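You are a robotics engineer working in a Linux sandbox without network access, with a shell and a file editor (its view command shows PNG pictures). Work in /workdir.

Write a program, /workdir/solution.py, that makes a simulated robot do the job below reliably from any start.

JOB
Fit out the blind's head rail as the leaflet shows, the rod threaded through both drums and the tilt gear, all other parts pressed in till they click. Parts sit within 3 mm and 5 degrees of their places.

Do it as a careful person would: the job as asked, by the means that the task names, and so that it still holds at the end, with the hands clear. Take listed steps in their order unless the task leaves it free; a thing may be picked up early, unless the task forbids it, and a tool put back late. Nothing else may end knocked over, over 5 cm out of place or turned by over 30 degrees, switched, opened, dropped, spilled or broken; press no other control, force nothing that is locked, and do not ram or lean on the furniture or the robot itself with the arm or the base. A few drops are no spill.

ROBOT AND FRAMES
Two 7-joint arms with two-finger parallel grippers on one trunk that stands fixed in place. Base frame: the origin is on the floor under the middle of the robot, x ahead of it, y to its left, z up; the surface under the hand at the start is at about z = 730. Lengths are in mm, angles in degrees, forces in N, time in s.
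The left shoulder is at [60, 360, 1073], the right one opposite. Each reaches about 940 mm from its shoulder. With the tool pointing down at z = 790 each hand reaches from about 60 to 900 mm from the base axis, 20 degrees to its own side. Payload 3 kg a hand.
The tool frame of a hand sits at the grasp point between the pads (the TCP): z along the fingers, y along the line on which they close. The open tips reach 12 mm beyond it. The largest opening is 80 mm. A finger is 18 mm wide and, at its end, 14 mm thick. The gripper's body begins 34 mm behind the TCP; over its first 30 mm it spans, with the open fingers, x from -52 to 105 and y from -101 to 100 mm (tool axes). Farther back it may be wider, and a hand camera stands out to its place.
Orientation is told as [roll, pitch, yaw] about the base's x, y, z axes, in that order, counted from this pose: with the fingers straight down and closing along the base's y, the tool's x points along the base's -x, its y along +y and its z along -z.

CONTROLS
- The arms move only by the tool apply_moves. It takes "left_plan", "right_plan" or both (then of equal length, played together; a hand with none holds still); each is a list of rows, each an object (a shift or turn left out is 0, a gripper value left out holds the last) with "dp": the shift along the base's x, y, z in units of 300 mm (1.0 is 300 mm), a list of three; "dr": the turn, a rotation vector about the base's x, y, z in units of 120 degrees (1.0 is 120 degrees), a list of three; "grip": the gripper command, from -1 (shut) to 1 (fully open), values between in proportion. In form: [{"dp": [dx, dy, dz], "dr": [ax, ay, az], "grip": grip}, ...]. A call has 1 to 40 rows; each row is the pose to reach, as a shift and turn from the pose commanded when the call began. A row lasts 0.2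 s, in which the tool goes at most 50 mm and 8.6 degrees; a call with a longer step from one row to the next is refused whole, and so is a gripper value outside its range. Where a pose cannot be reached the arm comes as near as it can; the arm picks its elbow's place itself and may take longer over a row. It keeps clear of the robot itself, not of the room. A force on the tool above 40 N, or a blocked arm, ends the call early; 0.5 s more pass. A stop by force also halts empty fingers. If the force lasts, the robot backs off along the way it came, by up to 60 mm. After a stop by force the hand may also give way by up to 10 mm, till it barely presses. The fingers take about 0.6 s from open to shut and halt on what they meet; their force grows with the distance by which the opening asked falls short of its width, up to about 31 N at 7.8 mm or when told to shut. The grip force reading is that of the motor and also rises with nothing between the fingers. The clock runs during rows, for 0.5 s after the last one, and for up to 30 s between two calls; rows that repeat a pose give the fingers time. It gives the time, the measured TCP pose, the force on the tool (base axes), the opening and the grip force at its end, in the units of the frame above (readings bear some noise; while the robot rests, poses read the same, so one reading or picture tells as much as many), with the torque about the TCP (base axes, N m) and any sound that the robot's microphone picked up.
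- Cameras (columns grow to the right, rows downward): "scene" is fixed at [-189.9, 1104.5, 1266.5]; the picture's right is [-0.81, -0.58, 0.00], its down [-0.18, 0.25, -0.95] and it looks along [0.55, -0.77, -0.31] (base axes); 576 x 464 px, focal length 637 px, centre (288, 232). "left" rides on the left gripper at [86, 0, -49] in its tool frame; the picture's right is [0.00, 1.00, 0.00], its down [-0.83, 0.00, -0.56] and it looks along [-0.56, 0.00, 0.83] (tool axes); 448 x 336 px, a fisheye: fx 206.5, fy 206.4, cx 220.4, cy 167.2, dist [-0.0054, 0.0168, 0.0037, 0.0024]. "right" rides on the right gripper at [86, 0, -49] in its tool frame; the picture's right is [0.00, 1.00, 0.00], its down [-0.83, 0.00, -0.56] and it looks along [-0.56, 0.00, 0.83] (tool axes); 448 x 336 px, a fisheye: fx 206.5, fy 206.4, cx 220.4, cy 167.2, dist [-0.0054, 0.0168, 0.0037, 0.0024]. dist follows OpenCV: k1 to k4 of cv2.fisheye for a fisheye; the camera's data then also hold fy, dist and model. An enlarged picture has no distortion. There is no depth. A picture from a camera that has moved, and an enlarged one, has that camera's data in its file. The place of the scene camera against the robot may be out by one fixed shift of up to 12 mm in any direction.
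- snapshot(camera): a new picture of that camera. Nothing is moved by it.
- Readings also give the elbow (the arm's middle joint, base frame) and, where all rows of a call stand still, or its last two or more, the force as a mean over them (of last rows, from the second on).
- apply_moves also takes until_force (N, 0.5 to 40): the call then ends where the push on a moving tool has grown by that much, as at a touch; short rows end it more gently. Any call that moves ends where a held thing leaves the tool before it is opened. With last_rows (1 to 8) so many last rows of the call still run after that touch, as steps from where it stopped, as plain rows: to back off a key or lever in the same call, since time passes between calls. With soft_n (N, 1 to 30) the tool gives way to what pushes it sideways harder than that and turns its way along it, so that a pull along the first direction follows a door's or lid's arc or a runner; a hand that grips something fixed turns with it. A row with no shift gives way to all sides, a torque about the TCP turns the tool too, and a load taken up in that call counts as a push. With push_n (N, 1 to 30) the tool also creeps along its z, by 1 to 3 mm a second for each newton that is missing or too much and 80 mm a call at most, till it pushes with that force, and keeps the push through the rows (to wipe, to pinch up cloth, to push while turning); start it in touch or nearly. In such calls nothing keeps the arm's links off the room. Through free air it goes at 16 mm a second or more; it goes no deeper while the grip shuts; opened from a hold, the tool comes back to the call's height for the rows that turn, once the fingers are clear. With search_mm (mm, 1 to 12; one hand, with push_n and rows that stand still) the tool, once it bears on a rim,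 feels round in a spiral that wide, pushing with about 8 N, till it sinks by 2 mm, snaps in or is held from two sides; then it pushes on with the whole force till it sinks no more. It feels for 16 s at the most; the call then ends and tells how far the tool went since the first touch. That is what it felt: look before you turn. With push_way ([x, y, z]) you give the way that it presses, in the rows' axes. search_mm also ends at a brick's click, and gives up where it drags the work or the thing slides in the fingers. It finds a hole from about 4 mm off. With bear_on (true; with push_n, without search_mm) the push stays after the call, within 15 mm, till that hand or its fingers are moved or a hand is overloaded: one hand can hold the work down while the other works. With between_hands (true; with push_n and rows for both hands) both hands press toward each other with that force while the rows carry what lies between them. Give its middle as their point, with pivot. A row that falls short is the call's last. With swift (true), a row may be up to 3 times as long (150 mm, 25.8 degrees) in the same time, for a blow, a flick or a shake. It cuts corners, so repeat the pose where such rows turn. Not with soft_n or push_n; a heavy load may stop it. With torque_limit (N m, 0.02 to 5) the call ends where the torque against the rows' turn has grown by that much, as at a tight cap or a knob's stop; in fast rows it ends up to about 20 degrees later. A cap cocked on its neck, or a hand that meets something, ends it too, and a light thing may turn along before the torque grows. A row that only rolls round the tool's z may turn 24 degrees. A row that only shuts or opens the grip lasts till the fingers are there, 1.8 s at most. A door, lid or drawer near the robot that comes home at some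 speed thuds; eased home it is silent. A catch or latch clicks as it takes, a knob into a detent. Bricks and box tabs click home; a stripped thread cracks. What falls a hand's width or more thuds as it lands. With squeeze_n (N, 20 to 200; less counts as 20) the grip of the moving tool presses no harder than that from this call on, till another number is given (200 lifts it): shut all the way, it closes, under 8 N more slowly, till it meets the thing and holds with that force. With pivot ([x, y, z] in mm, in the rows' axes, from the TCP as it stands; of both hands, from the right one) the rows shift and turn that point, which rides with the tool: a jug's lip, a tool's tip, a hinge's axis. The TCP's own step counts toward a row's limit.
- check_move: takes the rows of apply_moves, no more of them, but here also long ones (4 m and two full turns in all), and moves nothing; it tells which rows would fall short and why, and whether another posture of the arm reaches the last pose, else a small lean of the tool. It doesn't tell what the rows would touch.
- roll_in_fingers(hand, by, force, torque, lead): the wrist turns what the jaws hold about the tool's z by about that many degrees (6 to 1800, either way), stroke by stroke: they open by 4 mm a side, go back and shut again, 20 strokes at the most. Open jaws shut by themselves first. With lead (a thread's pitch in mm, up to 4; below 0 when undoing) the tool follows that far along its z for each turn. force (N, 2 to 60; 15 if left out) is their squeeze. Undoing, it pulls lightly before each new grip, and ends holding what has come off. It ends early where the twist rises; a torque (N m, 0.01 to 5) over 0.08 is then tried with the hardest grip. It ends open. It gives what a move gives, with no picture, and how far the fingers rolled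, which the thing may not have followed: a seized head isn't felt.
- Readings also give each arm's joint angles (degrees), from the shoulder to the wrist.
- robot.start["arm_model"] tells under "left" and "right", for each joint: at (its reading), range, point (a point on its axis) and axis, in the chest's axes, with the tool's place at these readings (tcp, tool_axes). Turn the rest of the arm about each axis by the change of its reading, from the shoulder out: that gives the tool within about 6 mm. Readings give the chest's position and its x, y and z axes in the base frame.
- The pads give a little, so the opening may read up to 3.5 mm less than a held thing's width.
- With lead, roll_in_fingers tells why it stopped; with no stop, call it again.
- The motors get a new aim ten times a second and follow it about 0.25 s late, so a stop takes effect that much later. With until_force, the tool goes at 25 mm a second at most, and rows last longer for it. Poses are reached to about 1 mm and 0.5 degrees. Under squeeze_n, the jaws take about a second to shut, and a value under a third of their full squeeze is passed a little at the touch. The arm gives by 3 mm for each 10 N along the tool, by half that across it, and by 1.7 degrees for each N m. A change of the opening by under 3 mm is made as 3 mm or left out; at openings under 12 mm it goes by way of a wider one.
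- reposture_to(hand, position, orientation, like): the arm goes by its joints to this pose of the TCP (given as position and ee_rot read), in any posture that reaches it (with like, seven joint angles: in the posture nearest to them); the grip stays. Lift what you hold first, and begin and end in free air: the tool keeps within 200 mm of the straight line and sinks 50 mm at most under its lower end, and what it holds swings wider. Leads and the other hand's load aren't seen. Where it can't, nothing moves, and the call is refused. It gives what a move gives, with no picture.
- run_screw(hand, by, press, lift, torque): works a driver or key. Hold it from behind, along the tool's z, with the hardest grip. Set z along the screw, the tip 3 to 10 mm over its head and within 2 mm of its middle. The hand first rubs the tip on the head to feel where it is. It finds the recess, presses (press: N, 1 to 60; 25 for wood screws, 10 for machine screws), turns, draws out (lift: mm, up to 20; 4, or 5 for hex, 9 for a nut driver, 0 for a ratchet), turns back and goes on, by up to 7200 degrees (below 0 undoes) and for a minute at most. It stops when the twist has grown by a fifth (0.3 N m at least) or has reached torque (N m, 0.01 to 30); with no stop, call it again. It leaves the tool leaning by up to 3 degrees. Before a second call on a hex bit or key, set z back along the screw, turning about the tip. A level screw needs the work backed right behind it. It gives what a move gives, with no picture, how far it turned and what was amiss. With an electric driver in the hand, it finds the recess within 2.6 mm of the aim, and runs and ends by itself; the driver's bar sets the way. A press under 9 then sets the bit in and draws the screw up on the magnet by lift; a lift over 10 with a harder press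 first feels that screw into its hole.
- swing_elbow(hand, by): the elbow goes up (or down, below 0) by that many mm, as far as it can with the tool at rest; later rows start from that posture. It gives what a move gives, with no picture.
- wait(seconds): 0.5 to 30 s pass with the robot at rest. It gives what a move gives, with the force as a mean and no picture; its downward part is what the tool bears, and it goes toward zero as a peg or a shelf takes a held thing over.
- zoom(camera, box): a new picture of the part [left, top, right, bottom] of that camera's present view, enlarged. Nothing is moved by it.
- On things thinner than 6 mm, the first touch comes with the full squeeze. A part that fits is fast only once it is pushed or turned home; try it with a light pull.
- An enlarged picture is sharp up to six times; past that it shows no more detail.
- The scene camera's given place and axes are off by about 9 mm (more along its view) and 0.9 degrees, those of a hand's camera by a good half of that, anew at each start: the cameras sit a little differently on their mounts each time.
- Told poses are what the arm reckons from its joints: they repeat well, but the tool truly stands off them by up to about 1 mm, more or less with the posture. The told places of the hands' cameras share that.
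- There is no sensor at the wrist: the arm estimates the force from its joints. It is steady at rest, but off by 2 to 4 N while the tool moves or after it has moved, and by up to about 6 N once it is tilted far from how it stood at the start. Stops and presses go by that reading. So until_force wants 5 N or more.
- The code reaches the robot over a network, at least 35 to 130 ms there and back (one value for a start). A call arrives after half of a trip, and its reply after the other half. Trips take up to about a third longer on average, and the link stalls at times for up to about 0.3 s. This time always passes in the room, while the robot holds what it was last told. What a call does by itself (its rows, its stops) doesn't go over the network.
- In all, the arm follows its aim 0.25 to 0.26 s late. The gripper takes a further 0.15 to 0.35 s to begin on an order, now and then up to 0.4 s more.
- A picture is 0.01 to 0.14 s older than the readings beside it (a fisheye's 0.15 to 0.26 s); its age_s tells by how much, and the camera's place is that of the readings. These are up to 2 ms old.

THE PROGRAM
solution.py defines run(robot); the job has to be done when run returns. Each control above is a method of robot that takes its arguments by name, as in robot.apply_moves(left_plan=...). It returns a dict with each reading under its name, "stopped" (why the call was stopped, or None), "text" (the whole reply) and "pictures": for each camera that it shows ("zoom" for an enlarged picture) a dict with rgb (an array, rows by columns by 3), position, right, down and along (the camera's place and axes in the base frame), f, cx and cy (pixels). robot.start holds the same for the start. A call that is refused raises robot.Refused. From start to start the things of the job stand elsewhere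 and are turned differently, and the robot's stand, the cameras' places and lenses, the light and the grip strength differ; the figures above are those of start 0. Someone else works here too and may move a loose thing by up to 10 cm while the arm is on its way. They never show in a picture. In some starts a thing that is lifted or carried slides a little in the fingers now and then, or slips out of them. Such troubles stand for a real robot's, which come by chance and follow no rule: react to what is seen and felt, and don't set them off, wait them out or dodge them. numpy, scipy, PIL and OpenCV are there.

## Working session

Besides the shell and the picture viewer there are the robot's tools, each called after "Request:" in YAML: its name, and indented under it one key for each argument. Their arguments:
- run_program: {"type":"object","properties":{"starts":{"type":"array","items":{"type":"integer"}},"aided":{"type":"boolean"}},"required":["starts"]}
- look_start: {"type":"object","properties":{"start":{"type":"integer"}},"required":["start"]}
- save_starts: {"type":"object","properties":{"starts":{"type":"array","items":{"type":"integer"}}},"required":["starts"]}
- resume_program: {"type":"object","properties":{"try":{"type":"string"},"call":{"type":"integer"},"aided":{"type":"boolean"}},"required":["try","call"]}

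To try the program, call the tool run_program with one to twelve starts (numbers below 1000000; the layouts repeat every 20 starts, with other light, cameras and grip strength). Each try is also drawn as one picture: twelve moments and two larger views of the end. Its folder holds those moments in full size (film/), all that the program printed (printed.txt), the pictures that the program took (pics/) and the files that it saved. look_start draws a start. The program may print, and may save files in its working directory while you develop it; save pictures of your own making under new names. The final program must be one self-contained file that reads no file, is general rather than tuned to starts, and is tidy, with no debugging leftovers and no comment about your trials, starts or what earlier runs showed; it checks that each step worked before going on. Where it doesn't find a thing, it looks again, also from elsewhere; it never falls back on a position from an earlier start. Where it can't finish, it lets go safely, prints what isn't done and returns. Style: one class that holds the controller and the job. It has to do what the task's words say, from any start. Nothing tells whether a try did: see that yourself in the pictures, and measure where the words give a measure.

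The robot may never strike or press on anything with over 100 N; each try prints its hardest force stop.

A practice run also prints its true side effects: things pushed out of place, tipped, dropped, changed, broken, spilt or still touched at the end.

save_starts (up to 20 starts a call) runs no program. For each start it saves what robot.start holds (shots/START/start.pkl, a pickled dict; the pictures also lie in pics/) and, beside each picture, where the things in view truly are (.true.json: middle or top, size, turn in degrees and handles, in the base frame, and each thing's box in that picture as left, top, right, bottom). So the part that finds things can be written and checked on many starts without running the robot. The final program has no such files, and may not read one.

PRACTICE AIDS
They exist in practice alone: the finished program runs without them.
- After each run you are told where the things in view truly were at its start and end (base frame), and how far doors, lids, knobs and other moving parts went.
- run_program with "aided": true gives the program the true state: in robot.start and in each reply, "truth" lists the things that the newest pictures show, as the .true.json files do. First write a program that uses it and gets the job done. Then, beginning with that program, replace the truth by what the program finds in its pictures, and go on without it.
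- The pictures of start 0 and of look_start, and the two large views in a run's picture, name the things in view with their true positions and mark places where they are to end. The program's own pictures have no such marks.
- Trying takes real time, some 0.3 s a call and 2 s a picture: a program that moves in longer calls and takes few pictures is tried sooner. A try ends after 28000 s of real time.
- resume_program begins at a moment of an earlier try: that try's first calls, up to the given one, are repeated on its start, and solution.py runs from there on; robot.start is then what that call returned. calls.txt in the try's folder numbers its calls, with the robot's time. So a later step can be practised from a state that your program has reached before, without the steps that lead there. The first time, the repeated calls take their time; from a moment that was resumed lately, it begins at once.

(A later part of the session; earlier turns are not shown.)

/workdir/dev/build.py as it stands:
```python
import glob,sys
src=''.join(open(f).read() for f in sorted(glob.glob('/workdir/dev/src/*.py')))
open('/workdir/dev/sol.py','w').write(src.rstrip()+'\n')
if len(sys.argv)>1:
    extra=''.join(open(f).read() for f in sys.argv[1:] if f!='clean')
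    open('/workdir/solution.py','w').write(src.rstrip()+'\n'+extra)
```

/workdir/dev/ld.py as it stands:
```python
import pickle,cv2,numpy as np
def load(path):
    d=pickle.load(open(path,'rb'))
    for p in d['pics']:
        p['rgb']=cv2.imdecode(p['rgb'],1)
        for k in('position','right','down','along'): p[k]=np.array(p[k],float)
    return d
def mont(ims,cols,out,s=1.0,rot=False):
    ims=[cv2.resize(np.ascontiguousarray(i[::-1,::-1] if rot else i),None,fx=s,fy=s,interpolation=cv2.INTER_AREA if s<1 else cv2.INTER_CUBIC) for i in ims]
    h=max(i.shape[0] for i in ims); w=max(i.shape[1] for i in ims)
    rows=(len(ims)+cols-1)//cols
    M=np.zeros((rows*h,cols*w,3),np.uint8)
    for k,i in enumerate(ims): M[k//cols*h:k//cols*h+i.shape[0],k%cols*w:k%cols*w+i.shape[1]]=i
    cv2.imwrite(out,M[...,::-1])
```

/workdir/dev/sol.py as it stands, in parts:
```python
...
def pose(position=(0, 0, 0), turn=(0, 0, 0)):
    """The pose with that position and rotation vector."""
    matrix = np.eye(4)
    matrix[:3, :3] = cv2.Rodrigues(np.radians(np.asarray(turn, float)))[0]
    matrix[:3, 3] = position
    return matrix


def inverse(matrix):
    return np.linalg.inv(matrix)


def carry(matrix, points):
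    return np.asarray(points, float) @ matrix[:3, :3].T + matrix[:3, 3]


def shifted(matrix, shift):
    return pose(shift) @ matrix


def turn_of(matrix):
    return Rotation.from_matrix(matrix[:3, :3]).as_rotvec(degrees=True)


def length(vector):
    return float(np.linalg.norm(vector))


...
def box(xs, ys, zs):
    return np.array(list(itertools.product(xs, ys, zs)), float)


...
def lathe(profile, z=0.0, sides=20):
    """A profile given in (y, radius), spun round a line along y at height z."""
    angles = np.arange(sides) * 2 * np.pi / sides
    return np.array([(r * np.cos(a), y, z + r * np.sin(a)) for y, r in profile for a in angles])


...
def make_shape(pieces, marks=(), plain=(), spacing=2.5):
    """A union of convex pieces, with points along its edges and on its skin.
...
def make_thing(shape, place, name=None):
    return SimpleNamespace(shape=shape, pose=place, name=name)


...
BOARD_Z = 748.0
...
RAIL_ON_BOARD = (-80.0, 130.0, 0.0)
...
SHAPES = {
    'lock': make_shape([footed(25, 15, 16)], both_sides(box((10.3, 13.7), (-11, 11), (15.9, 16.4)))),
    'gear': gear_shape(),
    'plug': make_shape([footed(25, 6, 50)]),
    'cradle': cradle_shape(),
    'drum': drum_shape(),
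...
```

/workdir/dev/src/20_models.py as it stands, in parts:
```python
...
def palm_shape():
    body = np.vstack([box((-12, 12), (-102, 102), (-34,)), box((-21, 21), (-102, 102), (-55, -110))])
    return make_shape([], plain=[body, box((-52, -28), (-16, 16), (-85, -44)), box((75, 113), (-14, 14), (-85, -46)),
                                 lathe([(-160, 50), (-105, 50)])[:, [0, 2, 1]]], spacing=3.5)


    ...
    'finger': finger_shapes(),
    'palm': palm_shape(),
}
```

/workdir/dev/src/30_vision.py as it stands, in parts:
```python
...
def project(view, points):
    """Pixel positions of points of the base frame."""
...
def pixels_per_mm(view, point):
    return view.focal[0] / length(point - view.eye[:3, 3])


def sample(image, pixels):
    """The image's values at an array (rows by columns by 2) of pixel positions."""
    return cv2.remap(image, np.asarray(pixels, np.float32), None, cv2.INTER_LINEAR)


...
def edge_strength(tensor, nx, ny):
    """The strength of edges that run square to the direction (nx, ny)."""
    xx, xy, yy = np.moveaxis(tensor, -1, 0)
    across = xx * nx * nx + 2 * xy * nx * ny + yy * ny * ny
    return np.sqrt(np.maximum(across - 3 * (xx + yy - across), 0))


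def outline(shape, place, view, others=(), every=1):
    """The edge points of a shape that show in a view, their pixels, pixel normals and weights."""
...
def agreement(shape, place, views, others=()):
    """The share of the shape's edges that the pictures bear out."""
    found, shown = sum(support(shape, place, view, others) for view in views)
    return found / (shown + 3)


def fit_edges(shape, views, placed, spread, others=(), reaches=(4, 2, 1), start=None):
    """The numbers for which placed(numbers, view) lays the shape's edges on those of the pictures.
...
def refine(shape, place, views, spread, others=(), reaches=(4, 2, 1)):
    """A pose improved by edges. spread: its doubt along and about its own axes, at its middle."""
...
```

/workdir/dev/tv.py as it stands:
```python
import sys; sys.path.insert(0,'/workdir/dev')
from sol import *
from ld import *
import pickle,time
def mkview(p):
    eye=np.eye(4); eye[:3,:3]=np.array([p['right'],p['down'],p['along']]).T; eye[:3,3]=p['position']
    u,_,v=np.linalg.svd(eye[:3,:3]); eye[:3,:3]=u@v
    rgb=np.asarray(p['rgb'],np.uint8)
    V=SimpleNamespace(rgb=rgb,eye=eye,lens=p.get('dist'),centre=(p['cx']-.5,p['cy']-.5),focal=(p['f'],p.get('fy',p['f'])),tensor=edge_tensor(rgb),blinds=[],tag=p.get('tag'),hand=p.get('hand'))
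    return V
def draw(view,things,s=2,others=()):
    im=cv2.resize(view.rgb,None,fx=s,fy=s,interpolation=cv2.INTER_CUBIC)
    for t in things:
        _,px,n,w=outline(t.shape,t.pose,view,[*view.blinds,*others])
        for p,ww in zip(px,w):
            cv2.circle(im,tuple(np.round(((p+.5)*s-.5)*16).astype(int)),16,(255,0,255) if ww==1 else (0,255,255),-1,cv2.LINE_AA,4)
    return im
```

```bash
cd /workdir; cat >> dev/src/30_vision.py <<'E'

# ---------------------------------------------------------------- colours

BOARD_TINT = np.array([-0.41, -0.21])
TINTS = {  # log(red / green), log(blue / green), their spreads, and the range of brightness
    'board': (-0.45, -0.23, 0.20, 0.16, 0, 255),
    'table': (0.17, -0.27, 0.13, 0.15, 70, 255),
    'lock': (0.55, -0.42, 0.22, 0.26, 15, 190),
    'gear': (0.07, -0.02, 0.13, 0.11, 0, 85),
    'plug': (0.04, -0.08, 0.08, 0.08, 105, 255),
    'cradle': (0.04, 0.00, 0.10, 0.09, 30, 205),
    'drum': (0.08, -0.25, 0.10, 0.13, 110, 255),
    'brace': (-0.60, 0.55, 0.40, 0.35, 0, 255),
    'rod': (0.15, -0.95, 0.22, 0.45, 30, 255),
    'leaflet': (0.05, -0.05, 0.06, 0.06, 150, 255),
}


def tints(rgb):
    logs = np.log(cv2.GaussianBlur(rgb.astype(np.float32), (0, 0), 0.8) + 6)
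    return logs[..., ::2] - logs[..., 1:2]


def likeness(view, kind):
    """For each pixel, how much it has the colour of that kind of thing (0 to 1)."""
    red, blue, red_spread, blue_spread, darkest, brightest = TINTS[kind]
    off = np.sum(np.square((tints(view.rgb) - view.cast - (red, blue)) / (red_spread, blue_spread)), axis=2)
    grey = view.rgb.mean(axis=2)
    lit = np.clip((grey - darkest) / 20 + 1, 0, 1) * np.clip((brightest - grey) / 20 + 1, 0, 1)
    return (lit / (1 + off ** 3 / 3)).astype(np.float32)


def cover(view, things, margin=0):
    """The pixels that these things cover."""
    mask = np.zeros(view.rgb.shape[:2], np.uint8)
    for thing in things:
        for piece in thing.shape.pieces:
            corners = carry(thing.pose, piece)
            if np.all((corners - view.eye[:3, 3]) @ view.eye[:3, 2] > 5):
                cv2.fillConvexPoly(mask, cv2.convexHull(project(view, corners).round().astype(np.int32)), 1)
    return cv2.dilate(mask, np.ones((2 * margin + 1,) * 2, np.uint8)) > 0

E
python3 dev/build.py
cat >> dev/tv.py <<'E'
DOWN=np.diag([-1.,1.,-1.,1.])
def toolpose(p,r):
    T=np.eye(4); T[:3,:3]=Rotation.from_euler('xyz',r,degrees=True).as_matrix()@DOWN[:3,:3]; T[:3,3]=p; return T
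def grip_things(tool,op):
    return [make_thing(SHAPES['finger'],tool@pose(turn=(0,0,a))@pose((0,op/2,0))) for a in (0,180)]+[make_thing(SHAPES['palm'],tool)]
E
cat > dev/t3.py <<'E'
from tv import *
ims=[]
MOUNT=np.eye(4); MOUNT[:3,:3]=np.array([[0,1,0],[-.827,0,-.562],[-.562,0,.827]]).T; MOUNT[:3,3]=(86,0,-49)
for f,op in (('own_20',20),('own_shut',0),('own_openL',80),('own_openR',80)):
    p=pickle.load(open(f'runs/005_start0/{f}.pkl','rb')); v=mkview(p)
    print(f,v.eye.round(3),v.focal)
    ims.append(v.rgb)
ims=[np.clip(255*(i/255.)**.6,0,255).astype(np.uint8) for i in ims]
mont(ims,4,'dev/out/a.png',1,True)
E
python3 dev/t3.py; grep -n "own_\|^go" runs/005_start0/solution.py runs/005_start0/printed.txt | tail -22 | cut -c1-220
```

```text
own_20 [[ 1.000e+00  2.000e-03 -2.000e-03  4.496e+02]
 [ 0.000e+00 -8.280e-01 -5.610e-01  2.858e+02]
 [-3.000e-03  5.610e-01 -8.280e-01  9.995e+02]
 [ 0.000e+00  0.000e+00  0.000e+00  1.000e+00]] (321.5, 321.5)
own_shut [[ 1.000e+00  2.000e-03 -2.000e-03  4.496e+02]
 [ 0.000e+00 -8.280e-01 -5.610e-01  2.858e+02]
 [-3.000e-03  5.610e-01 -8.280e-01  9.995e+02]
 [ 0.000e+00  0.000e+00  0.000e+00  1.000e+00]] (321.5, 321.5)
own_openL [[ 0.0000e+00  8.2900e-01  5.6000e-01  3.6360e+02]
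 [ 1.0000e+00  0.0000e+00 -0.0000e+00  4.0020e+02]
 [-0.0000e+00  5.6000e-01 -8.2900e-01  1.0492e+03]
 [ 0.0000e+00  0.0000e+00  0.0000e+00  1.0000e+00]] (529.1, 529.1)
own_openR [[ 1.0000e-03  8.2900e-01  5.6000e-01  3.6360e+02]
 [ 1.0000e+00 -1.0000e-03 -1.0000e-03  4.0020e+02]
 [-0.0000e+00  5.6000e-01 -8.2900e-01  1.0492e+03]
 [ 0.0000e+00  0.0000e+00  0.0000e+00  1.0000e+00]] (528.3, 528.3)
runs/005_start0/printed.txt:6:go left [450. 200. 950.] -> [450.1, 199.6, 950.2] [-0.1, 0.1, -90.0] [3.3, 0.4, -0.7] None [] t 17.7 real 2.0
runs/005_start0/printed.txt:7:go left [ 450.  400. 1000.] -> [449.9, 400.1, 1000.0] [-0.1, 0.1, 0.0] [2.3, 1.7, -2.6] None [] t 21.5 real 2.6
runs/005_start0/printed.txt:8:go right [ 448.         -241.13388137  943.58684387] -> [447.7, -241.4, 943.0] [0.3, -55.7, 89.7] [0.1, -2.6, -0.9] None [] t 24.2 real 2.0
runs/005_start0/printed.txt:9:go right [ 448.         -241.13388137  843.58684387] -> [448.4, -241.7, 843.1] [0.3, -55.7, 89.7] [-1.3, -2.6, -0.3] None [] t 25.8 real 2.0
runs/005_start0/printed.txt:10:go right [ 448.         -241.13388137  943.58684387] -> [448.3, -241.9, 943.3] [0.3, -55.6, 89.7] [-0.4, -2.5, -1.2] None [] t 27.9 real 1.4
runs/005_start0/printed.txt:11:go right [ 340.         -161.13388137  943.58684387] -> [340.1, -161.4, 943.2] [0.3, -55.7, 89.7] [-0.1, -4.4, 0.8] None [] t 29.7 real 1.4
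runs/005_start0/printed.txt:12:go right [ 340.         -111.13388137  833.58684387] -> [339.5, -111.3, 833.8] [0.3, -55.7, 89.7] [-0.2, -4.9, 0.0] None [] t 31.5 real 2.0
runs/005_start0/printed.txt:13:go right [ 340.         -111.13388137  943.58684387] -> [339.8, -112.0, 943.6] [0.3, -55.7, 89.7] [-1.4, -3.1, 0.2] None [] t 33.4 real 1.5
runs/005_start0/printed.txt:14:go right [448.          -4.91518138 927.49322222] -> [448.2, -5.2, 927.4] [0.2, -46.1, 89.9] [-2.0, -2.6, -0.1] None [] t 35.2 real 1.5
runs/005_start0/printed.txt:15:go right [448.          25.08481862 862.49322222] -> [447.6, 24.6, 862.7] [0.2, -46.1, 89.9] [-0.5, -3.2, -0.6] None [] t 36.6 real 1.7
runs/005_start0/printed.txt:16:go right [448.          25.08481862 977.49322222] -> [447.3, 24.3, 977.8] [-0.1, -45.7, 90.0] [-0.3, -1.4, -0.9] None [] t 38.5 real 1.4
runs/005_start0/printed.txt:17:go right [ 450. -200. 1000.] -> [450.0, -200.6, 1000.0] [0.0, -0.2, -0.2] [-1.0, -0.8, -0.9] None [] t 41.9 real 2.7
runs/005_start0/printed.txt:18:go left [448.         244.91518138 927.49322222] -> [448.4, 245.3, 927.5] [-0.1, -45.6, -89.9] [0.6, 1.4, -1.2] None [] t 45.4 real 3.6
runs/005_start0/printed.txt:19:go left [448.         244.91518138 837.49322222] -> [447.9, 245.3, 837.2] [-0.1, -45.6, -89.9] [-1.1, 0.1, 0.1] None [] t 47.0 real 1.1
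runs/005_start0/printed.txt:20:go left [448.         244.91518138 957.49322222] -> [448.1, 244.7, 957.9] [-0.1, -45.6, -89.9] [0.5, 0.3, -0.7] None [] t 48.9 real 1.3
runs/005_start0/printed.txt:21:go left [576.03749433 332.60011086 893.31425475] -> [576.4, 332.3, 893.1] [-0.2, -26.0, 44.1] [2.6, 4.0, 2.0] None [] t 53.4 real 3.2
runs/005_start0/printed.txt:22:go left [576.03749433 332.60011086 833.31425475] -> [576.2, 332.6, 833.3] [-0.2, -25.9, 44.0] [4.2, 3.3, -1.2] None [] t 54.8 real 1.6
runs/005_start0/printed.txt:23:go left [576.03749433 332.60011086 923.31425475] -> [574.3, 333.4, 921.5] [-0.7, -26.0, 44.1] [4.7, 2.3, 0.1] None [] t 56.9 real 1.7
runs/005_start0/printed.txt:24:go left [398.41441451 130.         910.56423292] -> [398.3, 130.1, 910.3] [0.0, -35.7, 0.0] [2.6, 2.0, -0.5] None [] t 59.3 real 2.1
runs/005_start0/printed.txt:25:go left [398.41441451 130.         850.56423292] -> [398.6, 129.8, 850.0] [0.0, -35.7, 0.0] [3.0, 2.0, 2.2] None [] t 60.6 real 1.7
runs/005_start0/printed.txt:26:go left [398.41441451 130.         940.56423292] -> [398.8, 130.5, 940.2] [0.0, -35.7, 0.1] [3.5, 1.6, 0.0] None [] t 63.0 real 1.5
runs/005_start0/printed.txt:27:go left [316.09247955 197.         876.26741956] -> [316.2, 196.2, 875.9] [0.2, -15.7, 0.1] [2.9, 2.9, 1.4] None [] t 64.8 real 1.7
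```

View /workdir/dev/out/a.png

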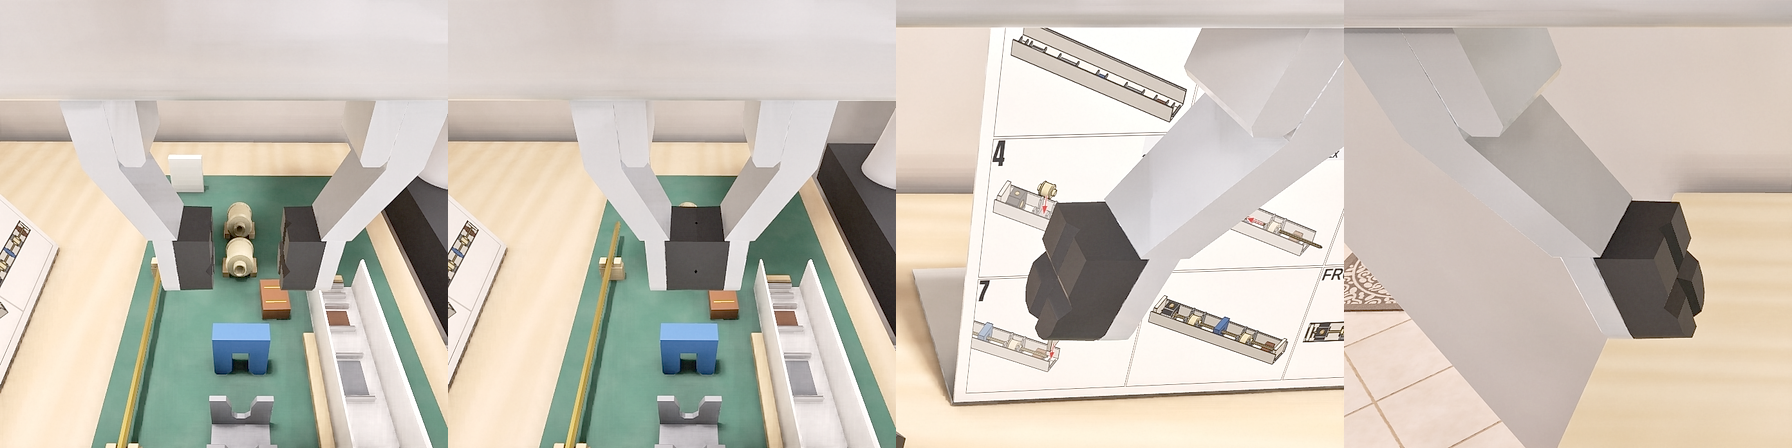

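```bash
cd /workdir; cat >> dev/src/30_vision.py <<'E'

# ---------------------------------------------------------------- searching

def seen_from_above(view, image, xs, ys, z):
    """An image of a view laid on the level z, with rows along x and columns along y."""
    grid = np.stack(np.broadcast_arrays(xs[:, None], ys, z), -1)
    return sample(image.astype(np.float32), project(view, grid.reshape(-1, 3)).reshape(len(xs), len(ys), 2))


def search(shape, places, shifts, views, others=(), kind=None, cell=2.0, keep=8):
    """The best of the given poses, each moved by the best of the shifts, by edges and colour."""
    anchor = carry(places[0], shape.middle)
    inside = shape.middle + 0.9 * (shape.skin[::max(1, len(shape.skin) // 40)] - shape.middle)
    scores = np.zeros((len(places), len(shifts)))
    for view in views:
        zoom = min(1.0, 1 / (cell * pixels_per_mm(view, anchor)))
        moves = np.round((project(view, anchor + shifts) - project(view, [anchor])) * zoom).astype(int)
        pad = np.abs(moves).max()
        grow = np.ones((2 * int(1 / zoom) + 1,) * 2, np.uint8)
        layers = [cv2.dilate(edge_strength(view.tensor, np.cos(a), np.sin(a)).astype(np.float32), grow)
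                  for a in np.arange(12) * np.pi / 12]
        layers = [layer / (layer + 2) for layer in layers] + ([likeness(view, kind)] if kind else [])
        layers = np.array([cv2.resize(cv2.GaussianBlur(layer, (0, 0), 0.7 / zoom), None, fx=zoom, fy=zoom,
                                      interpolation=cv2.INTER_AREA) for layer in layers])
        windows = sliding_window_view(np.pad(layers, ((0, 0), (pad, pad), (pad, pad))), (2 * pad + 1,) * 2, (1, 2))
        corner = np.array(layers.shape[:0:-1]) - 1
        for score, place in zip(scores, places):
            _, pixels, normals, weights = outline(shape, place, view, others, every=2)
            bins = np.round(np.arctan2(normals[:, 1], normals[:, 0]) / np.pi * 12).astype(int) % 12
            weights = weights / (weights.sum() + 3)
            if kind:
                pixels = np.vstack([pixels, project(view, carry(place, inside))])
                bins = np.append(bins, [12] * len(inside))
                weights = np.append(weights, [0.5 / len(inside)] * len(inside))
            columns, rows = np.clip(((pixels + 0.5) * zoom).astype(int), 0, corner).T
            total = np.tensordot(weights.astype(np.float32), windows[bins, rows, columns], 1)
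            score += total[moves[:, 1] + pad, moves[:, 0] + pad]
    return [shifted(places[i], shifts[scores[i].argmax()]) for i in np.argsort(-scores.max(axis=1))[:keep]]


def shift_grid(span, step, levels=(0,)):
    side = np.arange(-span, span + step / 2, step)
    return box(side, side, levels)


def board_from(views):
    """The pose of the green board, from its outline on its own level; None if it doesn't show."""
    xs, ys = np.arange(0, 1100, 4.0), np.arange(-900, 900, 4.0)
    green = np.max([seen_from_above(view, likeness(view, 'board'), xs, ys, BOARD_Z) for view in views], axis=0) > 0.5
    green = cv2.morphologyEx(green.astype(np.uint8), cv2.MORPH_OPEN, np.ones((3, 3), np.uint8))
    count, labels, stats, _ = cv2.connectedComponentsWithStats(cv2.dilate(green, np.ones((5, 5), np.uint8)))
    if count < 2:
        return None
    rows, columns = np.nonzero(green & (labels == 1 + stats[1:, cv2.CC_STAT_AREA].argmax()))
    middle, sides, turn = cv2.minAreaRect(np.column_stack([xs[rows], ys[columns]]).astype(np.float32))
    if np.any(np.abs(np.sort(sides) - (SHAPES['board'].high - SHAPES['board'].low)[:2]) > 40):
        return None
    turn += 90 * (sides[0] > sides[1])
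    return pose((*middle, BOARD_Z), (0, 0, (turn + 90) % 180 - 90))

E
python3 dev/build.py
cat > dev/t4.py <<'E'
from tv import *
CAM=np.array([86,0,-49.])
def corr(n): return pose(CAM)@pose(n[:3],n[3:6])@pose(-CAM)
def calibrate(views,rail):
    sh=SHAPES['rail']
    def placed(n,view):
        return view.tool@inverse(corr(n))@inverse(view.tool)@rail@pose(n[6:9],(0,0,n[9]))
    spread=np.array([4,4,4,.5,.5,.5,8,8,.3,1.5])
    # coarse
    rows=[];tg=[]
    for v in views:
        aim=v.aim
        local=shifted(rail,(0,0,0))
        T=search(sh,[rail],shift_grid(20,1),[v],v.blinds,cell=1.2,keep=1)[0]
        v.coarse=T[:3,3]-rail[:3,3]
        px=project(v,[aim+v.coarse])[0]; p0=project(v,[aim])[0]; sc=pixels_per_mm(v,aim)
        J=np.array([(project(v,carry(placed(st,v)@inverse(rail),[aim]))[0]-p0)/.01 for st in np.eye(10)*.01]).T/sc
        rows.append(J);tg.append((px-p0)/sc)
    J=np.vstack(rows);t=np.concatenate(tg)
    n=np.linalg.solve(J.T@J+np.diag(1/spread**2),J.T@t)
    print('  coarse',[v.coarse[:2].tolist() for v in views],np.abs(J@n-t).max().round(1))
    n=fit_edges(sh,views,placed,spread,reaches=(4,3,2,1.5,1),start=n)
    return n,placed
if __name__=='__main__':
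  C={}
  for s in (1,3,4,5,7,9,10,13,14,16,17,18):
    d=load(f'runs/008_start{s}/data.pkl')
    rod=[t for t in d['truth'] if t['name']=='tilt rod'][0]['centre']; B=np.array([rod[0]-121,rod[1],748])
    V=[]
    for p in d['pics']:
        v=mkview(p); v.cast=np.zeros(2); V.append(v)
        v.tool=inverse(np.eye(4))
    for v,p in zip(V,d['pics']):
        if p['tcp'] is not None: v.tool=toolpose(p['tcp'],p['rot']); v.blinds=grip_things(v.tool,80)
    b=board_from([v for v in V if v.tag=='first'])
    print(s,(b[:3,3]-B).round(1),turn_of(b).round(1))
    rail=b@pose(RAIL_ON_BOARD)
    for h,dy in (('left',130),('right',-130)):
        vs=[v for v in V if v.tag=='cal' and v.hand==h]
        for v in vs: v.aim=carry(rail,(0,dy,10))
        t0=time.time()
        n,placed=calibrate(vs,rail)
        R=rail@pose(n[6:9],(0,0,n[9]))
        res=[]
        for v in vs:
            T=placed(n,v); T2=refine(SHAPES['rail'],T,[v],(2,2,.01,.01,.01,1),reaches=(2,1,.7))
            res.append(((carry(T2,(0,dy,10))-carry(T,(0,dy,10)))[:2].round(1).tolist(),round(agreement(SHAPES['rail'],T2,[v]),2)))
        print('  ',h,n[:6].round(2),'rail',(R[:3,3]-B-RAIL_ON_BOARD).round(1),turn_of(R)[2].round(2),[(a,float(b)) for a,b in res],round(time.time()-t0,1))
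        C[s,h]=n[:6]
  pickle.dump(C,open('dev/out/cal.pkl','wb'))
E
python3 -c "
import sys; sys.path.insert(0,'dev')
from ld import *
d=load('runs/008_start1/data.pkl'); print([(p['tag'],p['tcp']) for p in d['pics']][3:6])"; python3 dev/t4.py
```

```text
[('over', None), ('tape drum', None), ('tape drum', None)]
1 [ 0. -3.  0.] [0. 0. 0.]
  coarse [[4.0, 3.0], [0.0, -4.0], [5.0, 0.0], [1.0, 3.0]] 2.5
   left [-0.91 -0.39 -2.15 -0.21  0.25 -0.02] rail [ 3.6 -1.4  0. ] 0.21 [([0.2, 1.0], 0.25), ([0.1, -0.2], 0.68), ([0.1, 0.6], 0.75), ([-0.5, 2.9], 0.72)] 1.5
  coarse [[-2.0, 0.0], [-2.0, 0.0], [0.0, -5.0], [4.0, 0.0]] 2.5
   right [-0.18 -1.65  4.04 -0.76  0.01 -0.09] rail [ 0.7  3.6 -0. ] -0.3 [([-1.3, 0.6], 0.42), ([0.2, 0.5], 0.54), ([0.3, -0.0], 0.42), ([-0.0, -0.4], 0.52)] 1.7
3 [6. 3. 0.] [0. 0. 0.]
  coarse [[-4.0, -1.0], [-5.0, -9.0], [-2.0, 0.0], [-5.0, 1.0]] 3.1
   left [-0.58  0.85  1.13  0.13  0.56  0.12] rail [ 8.3 -0.4 -0. ] -0.22 [([0.1, 0.0], 0.53), ([0.3, -0.6], 0.63), ([0.1, 1.1], 0.73), ([-0.6, 0.9], 0.47)] 1.0
  coarse [[-8.0, 4.0], [-6.0, 1.0], [-13.0, 2.0], [-5.0, -20.0]] 12.5
   right [-2.150e+00 -1.170e+00  1.526e+01 -4.100e-01  1.270e+00 -1.000e-02] rail [14.6  7.7 -0.1] -0.02 [([-0.3, 0.9], 0.56), ([-0.8, 0.5], 0.27), ([0.1, -0.1], 0.56), ([-0.1, -0.0], 0.46)] 0.8
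4 [0. 5. 0.] [0. 0. 0.]
  coarse [[2.0, 1.0], [0.0, -9.0], [9.0, -5.0], [-1.0, 2.0]] 2.7
   left [-3.6   0.69  0.56  0.09  1.17  0.14] rail [14.4  2.2 -0. ] -0.31 [([0.2, 2.1], 0.58), ([-0.1, -0.1], 0.64), ([0.5, 1.0], 0.69), ([0.1, 0.4], 0.32)] 0.8
  coarse [[-3.0, -3.0], [-2.0, -1.0], [-3.0, -15.0], [4.0, -11.0]] 3.4
   right [-0.41  0.54  6.17 -0.1   0.08  0.05] rail [ 1.7  2.8 -0. ] 0.02 [([0.0, -0.3], 0.34), ([-1.0, 0.3], 0.81), ([0.1, 0.1], 0.7), ([0.1, -0.5], 0.77)] 1.4
5 [0. 1. 0.] [0. 0. 0.]
  coarse [[-3.0, -2.0], [-3.0, 0.0], [-4.0, -3.0], [-4.0, -3.0]] 1.2
   left [-0.33  1.66 -4.6   0.49  0.43  0.11] rail [ 1.3 -5.6  0. ] 0.15 [([0.3, -0.6], 0.57), ([-0.6, 0.8], 0.48), ([0.0, 0.1], 0.78), ([-0.7, -0.3], 0.78)] 1.1
  coarse [[0.0, -7.0], [-1.0, -5.0], [0.0, 4.0], [3.0, -9.0]] 5.1
   right [ 2.32  0.65 -5.64 -0.22 -0.81 -0.04] rail [-9.2 -1.6  0. ] -0.05 [([0.3, -1.0], 0.42), ([-0.5, -0.7], 0.47), ([-0.3, 0.1], 0.48), ([0.2, -0.4], 0.45)] 0.9
7 [4. 3. 0.] [0. 0. 0.]
  coarse [[0.0, -2.0], [-5.0, -14.0], [0.0, -7.0], [-2.0, 1.0]] 3.7
   left [ 1.51  0.5  -4.96 -0.15 -0.39  0.01] rail [-2.  1.  0.] 0.35 [([1.2, 0.3], 0.39), ([-0.0, 0.1], 0.54), ([-0.1, -0.4], 0.64), ([-0.7, 1.5], 0.54)] 0.6
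  coarse [[-4.0, -4.0], [-5.0, -4.0], [-3.0, -10.0], [-2.0, 0.0]] 4.3
   right [-0.64  1.34  4.34  0.29  0.41  0.12] rail [ 6.6 -2.4 -0. ] 0.06 [([-1.2, -1.6], 0.63), ([-0.2, -0.0], 0.39), ([0.1, 0.0], 0.56), ([0.2, -0.1], 0.55)] 0.6
9 [ 6. 11.  0.] [0. 0. 0.]
  coarse [[-4.0, -9.0], [-12.0, 2.0], [-6.0, -16.0], [-3.0, -3.0]] 7.8
   left [-0.08  2.04 -0.46 -0.04  0.47  0.1 ] rail [6.3 2.8 0. ] 0.48 [([-0.6, -0.9], 0.33), ([-0.1, 0.0], 0.79), ([0.0, -1.4], 0.65), ([0.4, 0.2], 0.34)] 0.5
  coarse [[-5.0, -4.0], [-2.0, -4.0], [-14.0, -20.0], [-11.0, -20.0]] 10.5
   right [ 3.74  1.81  1.13  0.07 -0.83  0.07] rail [-9.   3.8 -0. ] -0.49 [([0.3, 0.1], 0.28), ([-0.6, 0.1], 0.2), ([0.0, -0.0], 0.62), ([0.1, -1.6], 0.32)] 0.8
10 [ 4. 11.  0.] [0. 0. 0.]
  coarse [[-4.0, -11.0], [-7.0, -3.0], [-4.0, -8.0], [-4.0, -3.0]] 4.4
   left [0.23 1.99 0.42 0.13 0.12 0.14] rail [ 3.1  3.1 -0. ] 0.65 [([0.3, 0.5], 0.55), ([0.2, 0.4], 0.61), ([0.2, -0.3], 0.73), ([-0.8, -0.3], 0.64)] 0.6
  coarse [[-1.0, -4.0], [1.0, -4.0], [-6.0, -16.0], [-14.0, -16.0]] 12.0
   right [-0.51  3.67  5.66  0.85  0.23  0.45] rail [ 6.  -3.7 -0. ] -0.27 [([1.6, 0.4], 0.7), ([0.7, -0.0], 0.37), ([-0.2, 0.6], 0.55), ([-0.2, -0.3], 0.22)] 0.8
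13 [1.1 2.6 0. ] [ 0.   0.  -0.6]
  coarse [[0.0, -3.0], [-9.0, -8.0], [-5.0, -10.0], [0.0, -3.0]] 4.3
   left [-0.94  1.   -1.46  0.02  0.63  0.05] rail [ 6.  -0.7  0. ] -0.0 [([-1.1, -0.3], 0.24), ([-0.1, 1.3], 0.82), ([0.0, -0.2], 0.81), ([0.8, 0.5], 0.43)] 0.5
  coarse [[-5.0, 2.0], [-4.0, 2.0], [-8.0, -14.0], [3.0, -12.0]] 5.4
   right [ 0.05  0.09 11.44 -0.05  0.23 -0.04] rail [ 2.1  3.  -0.1] -0.14 [([-0.6, -0.6], 0.43), ([-0.7, 0.5], 0.35), ([-0.0, -0.0], 0.72), ([0.1, -0.6], 0.66)] 0.5
14 [-2. -3.  0.] [0. 0. 0.]
  coarse [[0.0, -3.0], [-5.0, 13.0], [-2.0, -2.0], [6.0, -1.0]] 7.5
   left [-0.87  0.12  3.75  0.02  0.26  0.01] rail [ 1.5 -3.5 -0. ] 0.17 [([0.1, -0.1], 0.64), ([-0.2, 1.0], 0.41), ([-0.0, 0.4], 0.74), ([-0.1, 0.1], 0.16)] 0.8
  coarse [[-1.0, 6.0], [2.0, 5.0], [-5.0, 0.0], [5.0, -8.0]] 5.4
   right [ 2.42  0.12  0.51  0.17 -0.9  -0.03] rail [-11.7  -3.5  -0. ] -0.24 [([-0.5, 0.2], 0.56), ([0.7, 0.0], 0.44), ([0.0, 0.1], 0.52), ([0.4, -1.2], 0.47)] 1.0
16 [ 6. -1.  0.] [0. 0. 0.]
  coarse [[-4.0, 2.0], [-2.0, 0.0], [-3.0, 5.0], [-6.0, 0.0]] 3.1
   left [ 1.36 -0.29 -0.75  0.03 -0.27 -0.07] rail [0.6 0.2 0. ] -0.1 [([-0.2, 0.0], 0.43), ([0.6, -1.1], 0.46), ([-0.1, 0.0], 0.68), ([0.2, 0.5], 0.41)] 0.6
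  coarse [[-4.0, 1.0], [-5.0, -1.0], [-4.0, -1.0], [-6.0, -20.0]] 12.8
   right [0.85 1.16 0.06 0.31 0.02 0.03] rail [ 2.6 -5.6 -0. ] 0.27 [([-0.6, 0.1], 0.41), ([-0.4, 0.2], 0.45), ([0.1, 0.2], 0.42), ([-0.0, 1.7], 0.47)] 0.8
17 [  2. -11.   0.] [0. 0. 0.]
  coarse [[1.0, 6.0], [-13.0, 20.0], [0.0, 7.0], [3.0, 6.0]] 13.0
   left [-1.41 -0.87  1.57  0.3   0.47  0.01] rail [ 7.7 -7.5 -0. ] -0.38 [([-0.0, 0.2], 0.64), ([0.4, -0.2], 0.46), ([-0.2, 0.0], 0.57), ([0.1, 0.2], 0.38)] 0.6
  coarse [[-2.0, 13.0], [0.0, 9.0], [-6.0, 3.0], [-5.0, 13.0]] 5.2
   right [ 7.22 -1.56 -8.02  0.27 -2.27 -0.26] rail [-26.9  -4.8   0. ] -0.1 [([1.4, 1.3], 0.54), ([0.5, 1.2], 0.45), ([-0.2, 0.1], 0.6), ([-0.0, -1.0], 0.49)] 0.8
18 [7.2 6.4 0. ] [0.  0.  0.6]
  coarse [[0.0, -4.0], [-9.0, -19.0], [-7.0, -17.0], [-2.0, -2.0]] 6.7
   left [ -0.03   0.59 -10.44  -0.25   0.56   0.07] rail [6.1 3.3 0.1] 0.32 [([0.4, -0.3], 0.24), ([0.8, 0.0], 0.52), ([-0.1, -0.3], 0.47), ([-0.0, 0.5], 0.63)] 0.8
  coarse [[-2.0, 0.0], [-1.0, -3.0], [-12.0, 7.0], [-20.0, -2.0]] 7.4
   right [ 4.710e+00  3.130e+00 -1.534e+01  9.700e-01 -8.900e-01 -1.000e-02] rail [-12.9  -6.9   0.1] 0.3 [([-0.1, 0.9], 0.2), ([0.2, -0.0], 0.28), ([-0.8, 0.4], 0.48), ([-0.0, -1.7], 0.44)] 0.7
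```

```bash
cd /workdir; cat >> dev/tv.py <<'E'
import re
def load8(s):
    d=load(f'runs/008_start{s}/data.pkl')
    L=[(eval(m[0]),eval(m[1])) for m in re.findall(r'both +t\S+ p(\[.*?\]) r(\[.*?\])',open(f'runs/008_start{s}/printed.txt').read())]
    tools=[toolpose(*l) for l in L]
    V=[]
    for p in d['pics']:
        v=mkview(p); v.cast=np.zeros(2); V.append(v)
        v.tool=min(tools,key=lambda T:length(carry(T,(86,0,-49))-p['position'])); v.blinds=grip_things(v.tool,80)
    rod=[t for t in d['truth'] if t['name']=='tilt rod'][0]['centre']; B=np.array([rod[0]-121,rod[1],748])
    return V,d['truth'],B
STARTS=(1,3,4,5,7,9,10,13,14,16,17,18)
E
python3 - <<'E'
s=open('/workdir/dev/t4.py').read()
a=s.index("    d=load("); b=s.index("    b=board_from")
s=s[:a]+"    V,_,B=load8(s)\n"+s[b:]
s=s.replace("from tv import *","from tv import *\nnp.set_printoptions(suppress=True,linewidth=200)")
open('/workdir/dev/t4.py','w').write(s)
E
python3 dev/t4.py | grep -v coarse
```

```text
1 [ 0. -3.  0.] [0. 0. 0.]
   left [0. 0. 0. 0. 0. 0.] rail [ 0. -3.  0.] 0.0 [([0.0, 0.0], 0.0), ([0.0, 0.0], 0.0), ([0.0, 0.0], 0.0), ([0.0, 0.0], 0.0)] 0.7
   right [0. 0. 0. 0. 0. 0.] rail [ 0. -3.  0.] 0.0 [([0.0, 0.0], 0.0), ([0.0, 0.0], 0.0), ([0.0, 0.0], 0.0), ([0.0, 0.0], 0.0)] 0.6
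3 [6. 3. 0.] [0. 0. 0.]
   left [0. 0. 0. 0. 0. 0.] rail [6. 3. 0.] 0.0 [([0.0, 0.0], 0.0), ([0.0, 0.0], 0.0), ([0.0, 0.0], 0.0), ([0.0, 0.0], 0.0)] 0.5
   right [0. 0. 0. 0. 0. 0.] rail [6. 3. 0.] 0.0 [([0.0, 0.0], 0.0), ([0.0, 0.0], 0.0), ([0.0, 0.0], 0.0), ([0.0, 0.0], 0.0)] 0.4
4 [0. 5. 0.] [0. 0. 0.]
   left [0. 0. 0. 0. 0. 0.] rail [0. 5. 0.] 0.0 [([0.0, 0.0], 0.0), ([0.0, 0.0], 0.0), ([0.0, 0.0], 0.0), ([0.0, 0.0], 0.0)] 0.4
   right [0. 0. 0. 0. 0. 0.] rail [0. 5. 0.] 0.0 [([0.0, 0.0], 0.0), ([0.0, 0.0], 0.0), ([0.0, 0.0], 0.0), ([0.0, 0.0], 0.0)] 0.6
5 [0. 1. 0.] [0. 0. 0.]
   left [0. 0. 0. 0. 0. 0.] rail [0. 1. 0.] 0.0 [([0.0, 0.0], 0.0), ([0.0, 0.0], 0.0), ([0.0, 0.0], 0.0), ([0.0, 0.0], 0.0)] 0.6
   right [0. 0. 0. 0. 0. 0.] rail [0. 1. 0.] 0.0 [([0.0, 0.0], 0.0), ([0.0, 0.0], 0.0), ([0.0, 0.0], 0.0), ([0.0, 0.0], 0.0)] 0.4
7 [4. 3. 0.] [0. 0. 0.]
   left [0. 0. 0. 0. 0. 0.] rail [4. 3. 0.] 0.0 [([0.0, 0.0], 0.0), ([0.0, 0.0], 0.0), ([0.0, 0.0], 0.0), ([0.0, 0.0], 0.0)] 1.4
   right [0. 0. 0. 0. 0. 0.] rail [4. 3. 0.] 0.0 [([0.0, 0.0], 0.0), ([0.0, 0.0], 0.0), ([0.0, 0.0], 0.0), ([0.0, 0.0], 0.0)] 0.6
9 [ 6. 11.  0.] [0. 0. 0.]
   left [0. 0. 0. 0. 0. 0.] rail [ 6. 11.  0.] 0.0 [([0.0, 0.0], 0.0), ([0.0, 0.0], 0.0), ([0.0, 0.0], 0.0), ([0.0, 0.0], 0.0)] 1.1
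   right [0. 0. 0. 0. 0. 0.] rail [ 6. 11.  0.] 0.0 [([0.0, 0.0], 0.0), ([0.0, 0.0], 0.0), ([0.0, 0.0], 0.0), ([0.0, 0.0], 0.0)] 1.3
10 [ 4. 11.  0.] [0. 0. 0.]
   left [0. 0. 0. 0. 0. 0.] rail [ 4. 11.  0.] 0.0 [([0.0, 0.0], 0.0), ([0.0, 0.0], 0.0), ([0.0, 0.0], 0.0), ([0.0, 0.0], 0.0)] 1.1
   right [0. 0. 0. 0. 0. 0.] rail [ 4. 11.  0.] 0.0 [([0.0, 0.0], 0.0), ([0.0, 0.0], 0.0), ([0.0, 0.0], 0.0), ([0.0, 0.0], 0.0)] 1.0
13 [1.1 2.6 0. ] [ 0.   0.  -0.6]
   left [0. 0. 0. 0. 0. 0.] rail [2.3 3.4 0. ] -0.55 [([0.0, 0.0], 0.0), ([0.0, 0.0], 0.0), ([0.0, 0.0], 0.0), ([0.0, 0.0], 0.0)] 0.5
   right [0. 0. 0. 0. 0. 0.] rail [2.3 3.4 0. ] -0.55 [([0.0, 0.0], 0.0), ([0.0, 0.0], 0.0), ([0.0, 0.0], 0.0), ([0.0, 0.0], 0.0)] 1.0
14 [-2. -3.  0.] [0. 0. 0.]
   left [0. 0. 0. 0. 0. 0.] rail [-2. -3.  0.] 0.0 [([0.0, 0.0], 0.0), ([0.0, 0.0], 0.0), ([0.0, 0.0], 0.0), ([0.0, 0.0], 0.0)] 1.5
   right [0. 0. 0. 0. 0. 0.] rail [-2. -3.  0.] 0.0 [([0.0, 0.0], 0.0), ([0.0, 0.0], 0.0), ([0.0, 0.0], 0.0), ([0.0, 0.0], 0.0)] 1.1
16 [ 6. -1.  0.] [0. 0. 0.]
   left [0. 0. 0. 0. 0. 0.] rail [ 6. -1.  0.] 0.0 [([0.0, 0.0], 0.0), ([0.0, 0.0], 0.0), ([0.0, 0.0], 0.0), ([0.0, 0.0], 0.0)] 0.5
   right [0. 0. 0. 0. 0. 0.] rail [ 6. -1.  0.] 0.0 [([0.0, 0.0], 0.0), ([0.0, 0.0], 0.0), ([0.0, 0.0], 0.0), ([0.0, 0.0], 0.0)] 0.4
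17 [  2. -11.   0.] [0. 0. 0.]
   left [0. 0. 0. 0. 0. 0.] rail [  2. -11.   0.] 0.0 [([0.0, 0.0], 0.0), ([0.0, 0.0], 0.0), ([0.0, 0.0], 0.0), ([0.0, 0.0], 0.0)] 0.8
   right [0. 0. 0. 0. 0. 0.] rail [  2. -11.   0.] 0.0 [([0.0, 0.0], 0.0), ([0.0, 0.0], 0.0), ([0.0, 0.0], 0.0), ([0.0, 0.0], 0.0)] 1.4
18 [7.2 6.4 0. ] [0.  0.  0.6]
   left [0. 0. 0. 0. 0. 0.] rail [5.9 5.6 0. ] 0.56 [([0.0, 0.0], 0.0), ([0.0, 0.0], 0.0), ([0.0, 0.0], 0.0), ([0.0, 0.0], 0.0)] 0.8
   right [0. 0. 0. 0. 0. 0.] rail [5.9 5.6 0. ] 0.56 [([0.0, 0.0], 0.0), ([0.0, 0.0], 0.0), ([0.0, 0.0], 0.0), ([0.0, 0.0], 0.0)] 0.7
```

```bash
cd /workdir; python3 - <<'E'
f='dev/src/20_models.py'; s=open(f).read()
s=s.replace("""box((-52, -28), (-16, 16), (-85, -44)), box((75, 113), (-14, 14), (-85, -46)),
                                 lathe(""","""box((-52, -28), (-16, 16), (-85, -44)),
                                 lathe(""")
s=s.replace("""    'palm': palm_shape(),
""","""    'palm': palm_shape(),
    'camera': make_shape([], plain=[box((75, 113), (-14, 14), (-85, -46))], spacing=3.5),
""")
open(f,'w').write(s)
E
python3 dev/build.py; python3 dev/t4.py
```

```text
1 [ 0. -3.  0.] [0. 0. 0.]
  coarse [[4.0, 3.0], [0.0, -4.0], [5.0, 0.0], [1.0, 3.0]] 2.1
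   left [0.84 0.29 1.87 0.2  0.65 0.05] rail [ 0.2 -1.2 -0.5] 0.07 [([0.1, 0.8], 0.75), ([-0.0, 0.0], 0.83), ([-0.1, -1.2], 0.81), ([0.0, -0.3], 0.85)] 0.6
  coarse [[-2.0, 0.0], [-2.0, 0.0], [-1.0, -5.0], [4.0, 0.0]] 1.3
   right [-3.77 -1.54  2.32 -0.9  -0.22 -0.22] rail [ 0.4 -0.5 -0.1] -0.17 [([0.0, -0.1], 0.66), ([0.0, -0.2], 0.85), ([-0.1, 0.1], 0.72), ([0.0, 0.1], 0.82)] 1.5
3 [6. 3. 0.] [0. 0. 0.]
  coarse [[-4.0, -1.0], [-5.0, -9.0], [-2.0, 0.0], [-5.0, 1.0]] 2.0
   left [ 3.18 -2.26 -2.87  0.04  0.37 -0.19] rail [0.2 0.6 0.8] 0.06 [([-0.2, -0.4], 0.66), ([0.0, 0.0], 0.81), ([0.2, 0.1], 0.67), ([0.0, 0.2], 0.84)] 0.6
  coarse [[-8.0, 4.0], [-6.0, 1.0], [-13.0, 0.0], [-5.0, -13.0]] 2.6
   right [  4.29  -3.92 -12.28  -0.21   0.19  -0.14] rail [ 0.8  0.6 -0.2] 0.02 [([-0.0, -0.6], 0.72), ([0.1, -0.1], 0.85), ([-0.1, -0.1], 0.74), ([0.0, 0.4], 0.78)] 1.3
4 [0. 5. 0.] [0. 0. 0.]
  coarse [[2.0, 1.0], [0.0, -9.0], [9.0, -5.0], [-1.0, 2.0]] 2.7
   left [-3.41 -4.41  8.41 -0.11  0.25 -0.63] rail [0.7 0.7 0.5] 0.16 [([-0.1, -0.2], 0.79), ([-0.0, 0.1], 0.72), ([0.2, 0.1], 0.83), ([0.0, -0.0], 0.83)] 1.1
  coarse [[-3.0, -3.0], [-2.0, -1.0], [-3.0, -15.0], [4.0, -11.0]] 3.0
   right [-0.35  0.12 -4.78  0.07 -0.05 -0.12] rail [ 0.2  0.7 -0.3] 0.13 [([0.1, -0.1], 0.7), ([-0.0, -0.0], 0.88), ([-0.0, 0.0], 0.88), ([0.0, -0.0], 0.87)] 1.0
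5 [0. 1. 0.] [0. 0. 0.]
  coarse [[-3.0, -2.0], [-3.0, 0.0], [-4.0, -3.0], [-4.0, -3.0]] 1.1
   left [-6.72  0.93  2.46  0.02  0.53 -0.06] rail [-0.8 -1.8  0.6] 0.12 [([-0.1, 0.3], 0.69), ([-0.1, 1.4], 0.79), ([0.0, 0.0], 0.81), ([0.1, -0.2], 0.82)] 0.9
  coarse [[0.0, -7.0], [-1.0, -5.0], [0.0, 4.0], [3.0, -6.0]] 5.0
   right [-8.17 -0.53  8.77 -0.29  0.22 -0.11] rail [-0.1 -0.6 -0.1] -0.06 [([0.0, -0.2], 0.67), ([0.1, 0.5], 0.88), ([-0.0, -0.2], 0.74), ([-0.0, 0.2], 0.83)] 0.8
7 [4. 3. 0.] [0. 0. 0.]
  coarse [[0.0, -2.0], [-5.0, -14.0], [0.0, -7.0], [-2.0, 1.0]] 1.9
   left [ 5.64  0.3  -0.78  0.12 -0.29  0.22] rail [1.1 0.3 0.4] 0.26 [([-0.1, 0.2], 0.74), ([-0.0, -0.0], 0.79), ([0.2, 0.0], 0.76), ([0.0, -0.4], 0.82)] 0.9
  coarse [[-4.0, -4.0], [-5.0, -4.0], [-3.0, -10.0], [-2.0, 0.0]] 2.9
   right [ 3.32  2.85 -3.12 -0.   -0.21  0.07] rail [-0.3 -0.5 -0.2] 0.02 [([0.0, 0.1], 0.71), ([-0.1, 0.2], 0.77), ([0.1, -0.2], 0.85), ([-0.1, -0.0], 0.76)] 0.8
9 [ 6. 11.  0.] [0. 0. 0.]
  coarse [[-4.0, -9.0], [-12.0, 2.0], [-6.0, -13.0], [-3.0, -3.0]] 3.8
   left [ 4.86  1.76  1.45 -0.2  -0.2   0.02] rail [-1.7  3.   0.1] 0.17 [([0.0, -0.2], 0.68), ([-0.2, 0.5], 0.48), ([0.2, 0.0], 0.81), ([-0.0, -0.8], 0.82)] 0.7
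  coarse [[-5.0, -4.0], [-2.0, -4.0], [-14.0, -20.0], [-11.0, -19.0]] 6.5
   right [ 0.6  -6.45  0.39  0.31 -0.05 -0.07] rail [ 1.8  0.2 -0.6] -0.37 [([0.1, -0.1], 0.76), ([0.0, 0.1], 0.87), ([-0.1, -0.2], 0.81), ([0.0, 0.3], 0.87)] 1.0
10 [ 4. 11.  0.] [0. 0. 0.]
  coarse [[-4.0, -11.0], [-7.0, -3.0], [-4.0, -8.0], [-4.0, -3.0]] 3.3
   left [ 1.84  1.43 -2.52  0.08  0.62  0.29] rail [-1.3  2.7 -0.2] 0.26 [([0.0, 1.1], 0.69), ([0.0, -0.1], 0.45), ([-0.1, 0.2], 0.72), ([-0.0, 1.5], 0.67)] 1.9
  coarse [[-1.0, -4.0], [1.0, -4.0], [-5.0, -13.0], [-14.0, -16.0]] 6.4
   right [ 4.56 -2.31  0.72  0.63 -0.12  0.23] rail [-1.2  0.4 -0.8] 0.33 [([0.2, 0.2], 0.75), ([-0.2, 0.6], 0.85), ([0.0, -0.0], 0.9), ([-0.1, -0.1], 0.88)] 1.2
13 [1.1 2.6 0. ] [ 0.   0.  -0.6]
  coarse [[0.0, -3.0], [-9.0, -8.0], [-5.0, -10.0], [0.0, -3.0]] 1.4
   left [0.   5.29 2.73 0.81 0.19 0.08] rail [0.8 0.3 0.4] -0.06 [([-0.0, 0.4], 0.74), ([0.0, 0.1], 0.81), ([-0.0, -0.3], 0.86), ([0.1, -0.1], 0.86)] 0.9
  coarse [[-5.0, 2.0], [-4.0, 2.0], [-8.0, -14.0], [3.0, -12.0]] 3.0
   right [ 0.74 -5.06 -8.61 -0.38 -0.14 -0.24] rail [ 0.2 -0.5 -0.2] 0.11 [([0.0, -0.2], 0.68), ([0.0, 0.3], 0.88), ([-0.0, -0.1], 0.8), ([-0.0, 0.1], 0.84)] 1.7
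14 [-2. -3.  0.] [0. 0. 0.]
  coarse [[0.0, -3.0], [-5.0, 13.0], [-2.0, -2.0], [6.0, -1.0]] 2.4
   left [-1.39  5.65 -3.06 -0.07  0.16 -0.17] rail [ 1.2  0.1 -0. ] 0.28 [([0.0, 0.3], 0.75), ([-0.0, 0.2], 0.78), ([0.1, -0.1], 0.72), ([-0.0, -0.3], 0.79)] 1.7
  coarse [[-1.0, 6.0], [2.0, 5.0], [-5.0, 0.0], [5.0, -8.0]] 1.6
   right [-3.28 -4.58 -1.49 -0.05 -0.15 -0.06] rail [ 1.3 -1.   0.2] -0.07 [([-0.1, 0.0], 0.72), ([0.1, -0.0], 0.89), ([-0.0, -0.1], 0.82), ([-0.0, 0.1], 0.84)] 1.0
16 [ 6. -1.  0.] [0. 0. 0.]
  coarse [[-4.0, 2.0], [-2.0, 0.0], [-3.0, 5.0], [-6.0, 0.0]] 2.1
   left [ 3.83 -3.83 -6.19  0.11  0.51 -0.13] rail [1.3 0.4 0.1] 0.25 [([-0.0, 0.2], 0.77), ([-0.0, 0.0], 0.83), ([0.1, -0.6], 0.85), ([0.0, 0.5], 0.82)] 0.6
  coarse [[-4.0, 1.0], [-5.0, -1.0], [-4.0, 2.0], [-6.0, 8.0]] 1.7
   right [ 7.23  2.49 -3.64 -0.04 -0.59 -0.1 ] rail [-0.2 -0.2 -0.5] 0.28 [([0.1, -0.6], 0.76), ([0.0, 0.2], 0.86), ([-0.1, -0.1], 0.8), ([0.0, 0.2], 0.86)] 1.8
17 [  2. -11.   0.] [0. 0. 0.]
  coarse [[1.0, 6.0], [-13.0, 20.0], [0.0, 7.0], [3.0, 6.0]] 4.6
   left [ 2.39  2.95  0.6  -0.54  0.46 -0.34] rail [-1.5  0.1  0.8] -0.36 [([-0.1, 0.2], 0.72), ([-0.0, 0.3], 0.77), ([0.3, -0.4], 0.83), ([0.0, -0.1], 0.84)] 1.2
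  coarse [[-2.0, 13.0], [0.0, 9.0], [-6.0, 8.0], [-5.0, 13.0]] 3.7
   right [ 0.71 -2.61  1.03  0.23 -0.36  0.08] rail [-0.4 -0.1  0.3] 0.13 [([-0.1, 0.1], 0.75), ([0.1, -0.3], 0.86), ([-0.0, -0.1], 0.82), ([0.0, 0.1], 0.86)] 0.7
18 [7.2 6.4 0. ] [0.  0.  0.6]
  coarse [[0.0, -4.0], [-9.0, -19.0], [-7.0, -17.0], [-2.0, -2.0]] 1.0
   left [ 1.57  1.68  7.62  0.44  0.29 -0.01] rail [-1.7 -2.7  0. ] 0.39 [([0.0, 1.5], 0.73), ([0.0, 0.1], 0.74), ([-0.0, -0.4], 0.75), ([0.0, 0.0], 0.87)] 0.9
  coarse [[-2.0, 0.0], [-1.0, -3.0], [-12.0, 7.0], [-19.0, -1.0]] 2.2
   right [ 4.93 -4.2   1.63  0.13  0.26  0.1 ] rail [ 0.2  0.2 -0.7] -0.3 [([0.2, 0.0], 0.71), ([-0.2, 0.2], 0.88), ([0.0, 0.0], 0.85), ([-0.1, -0.1], 0.86)] 1.3
```

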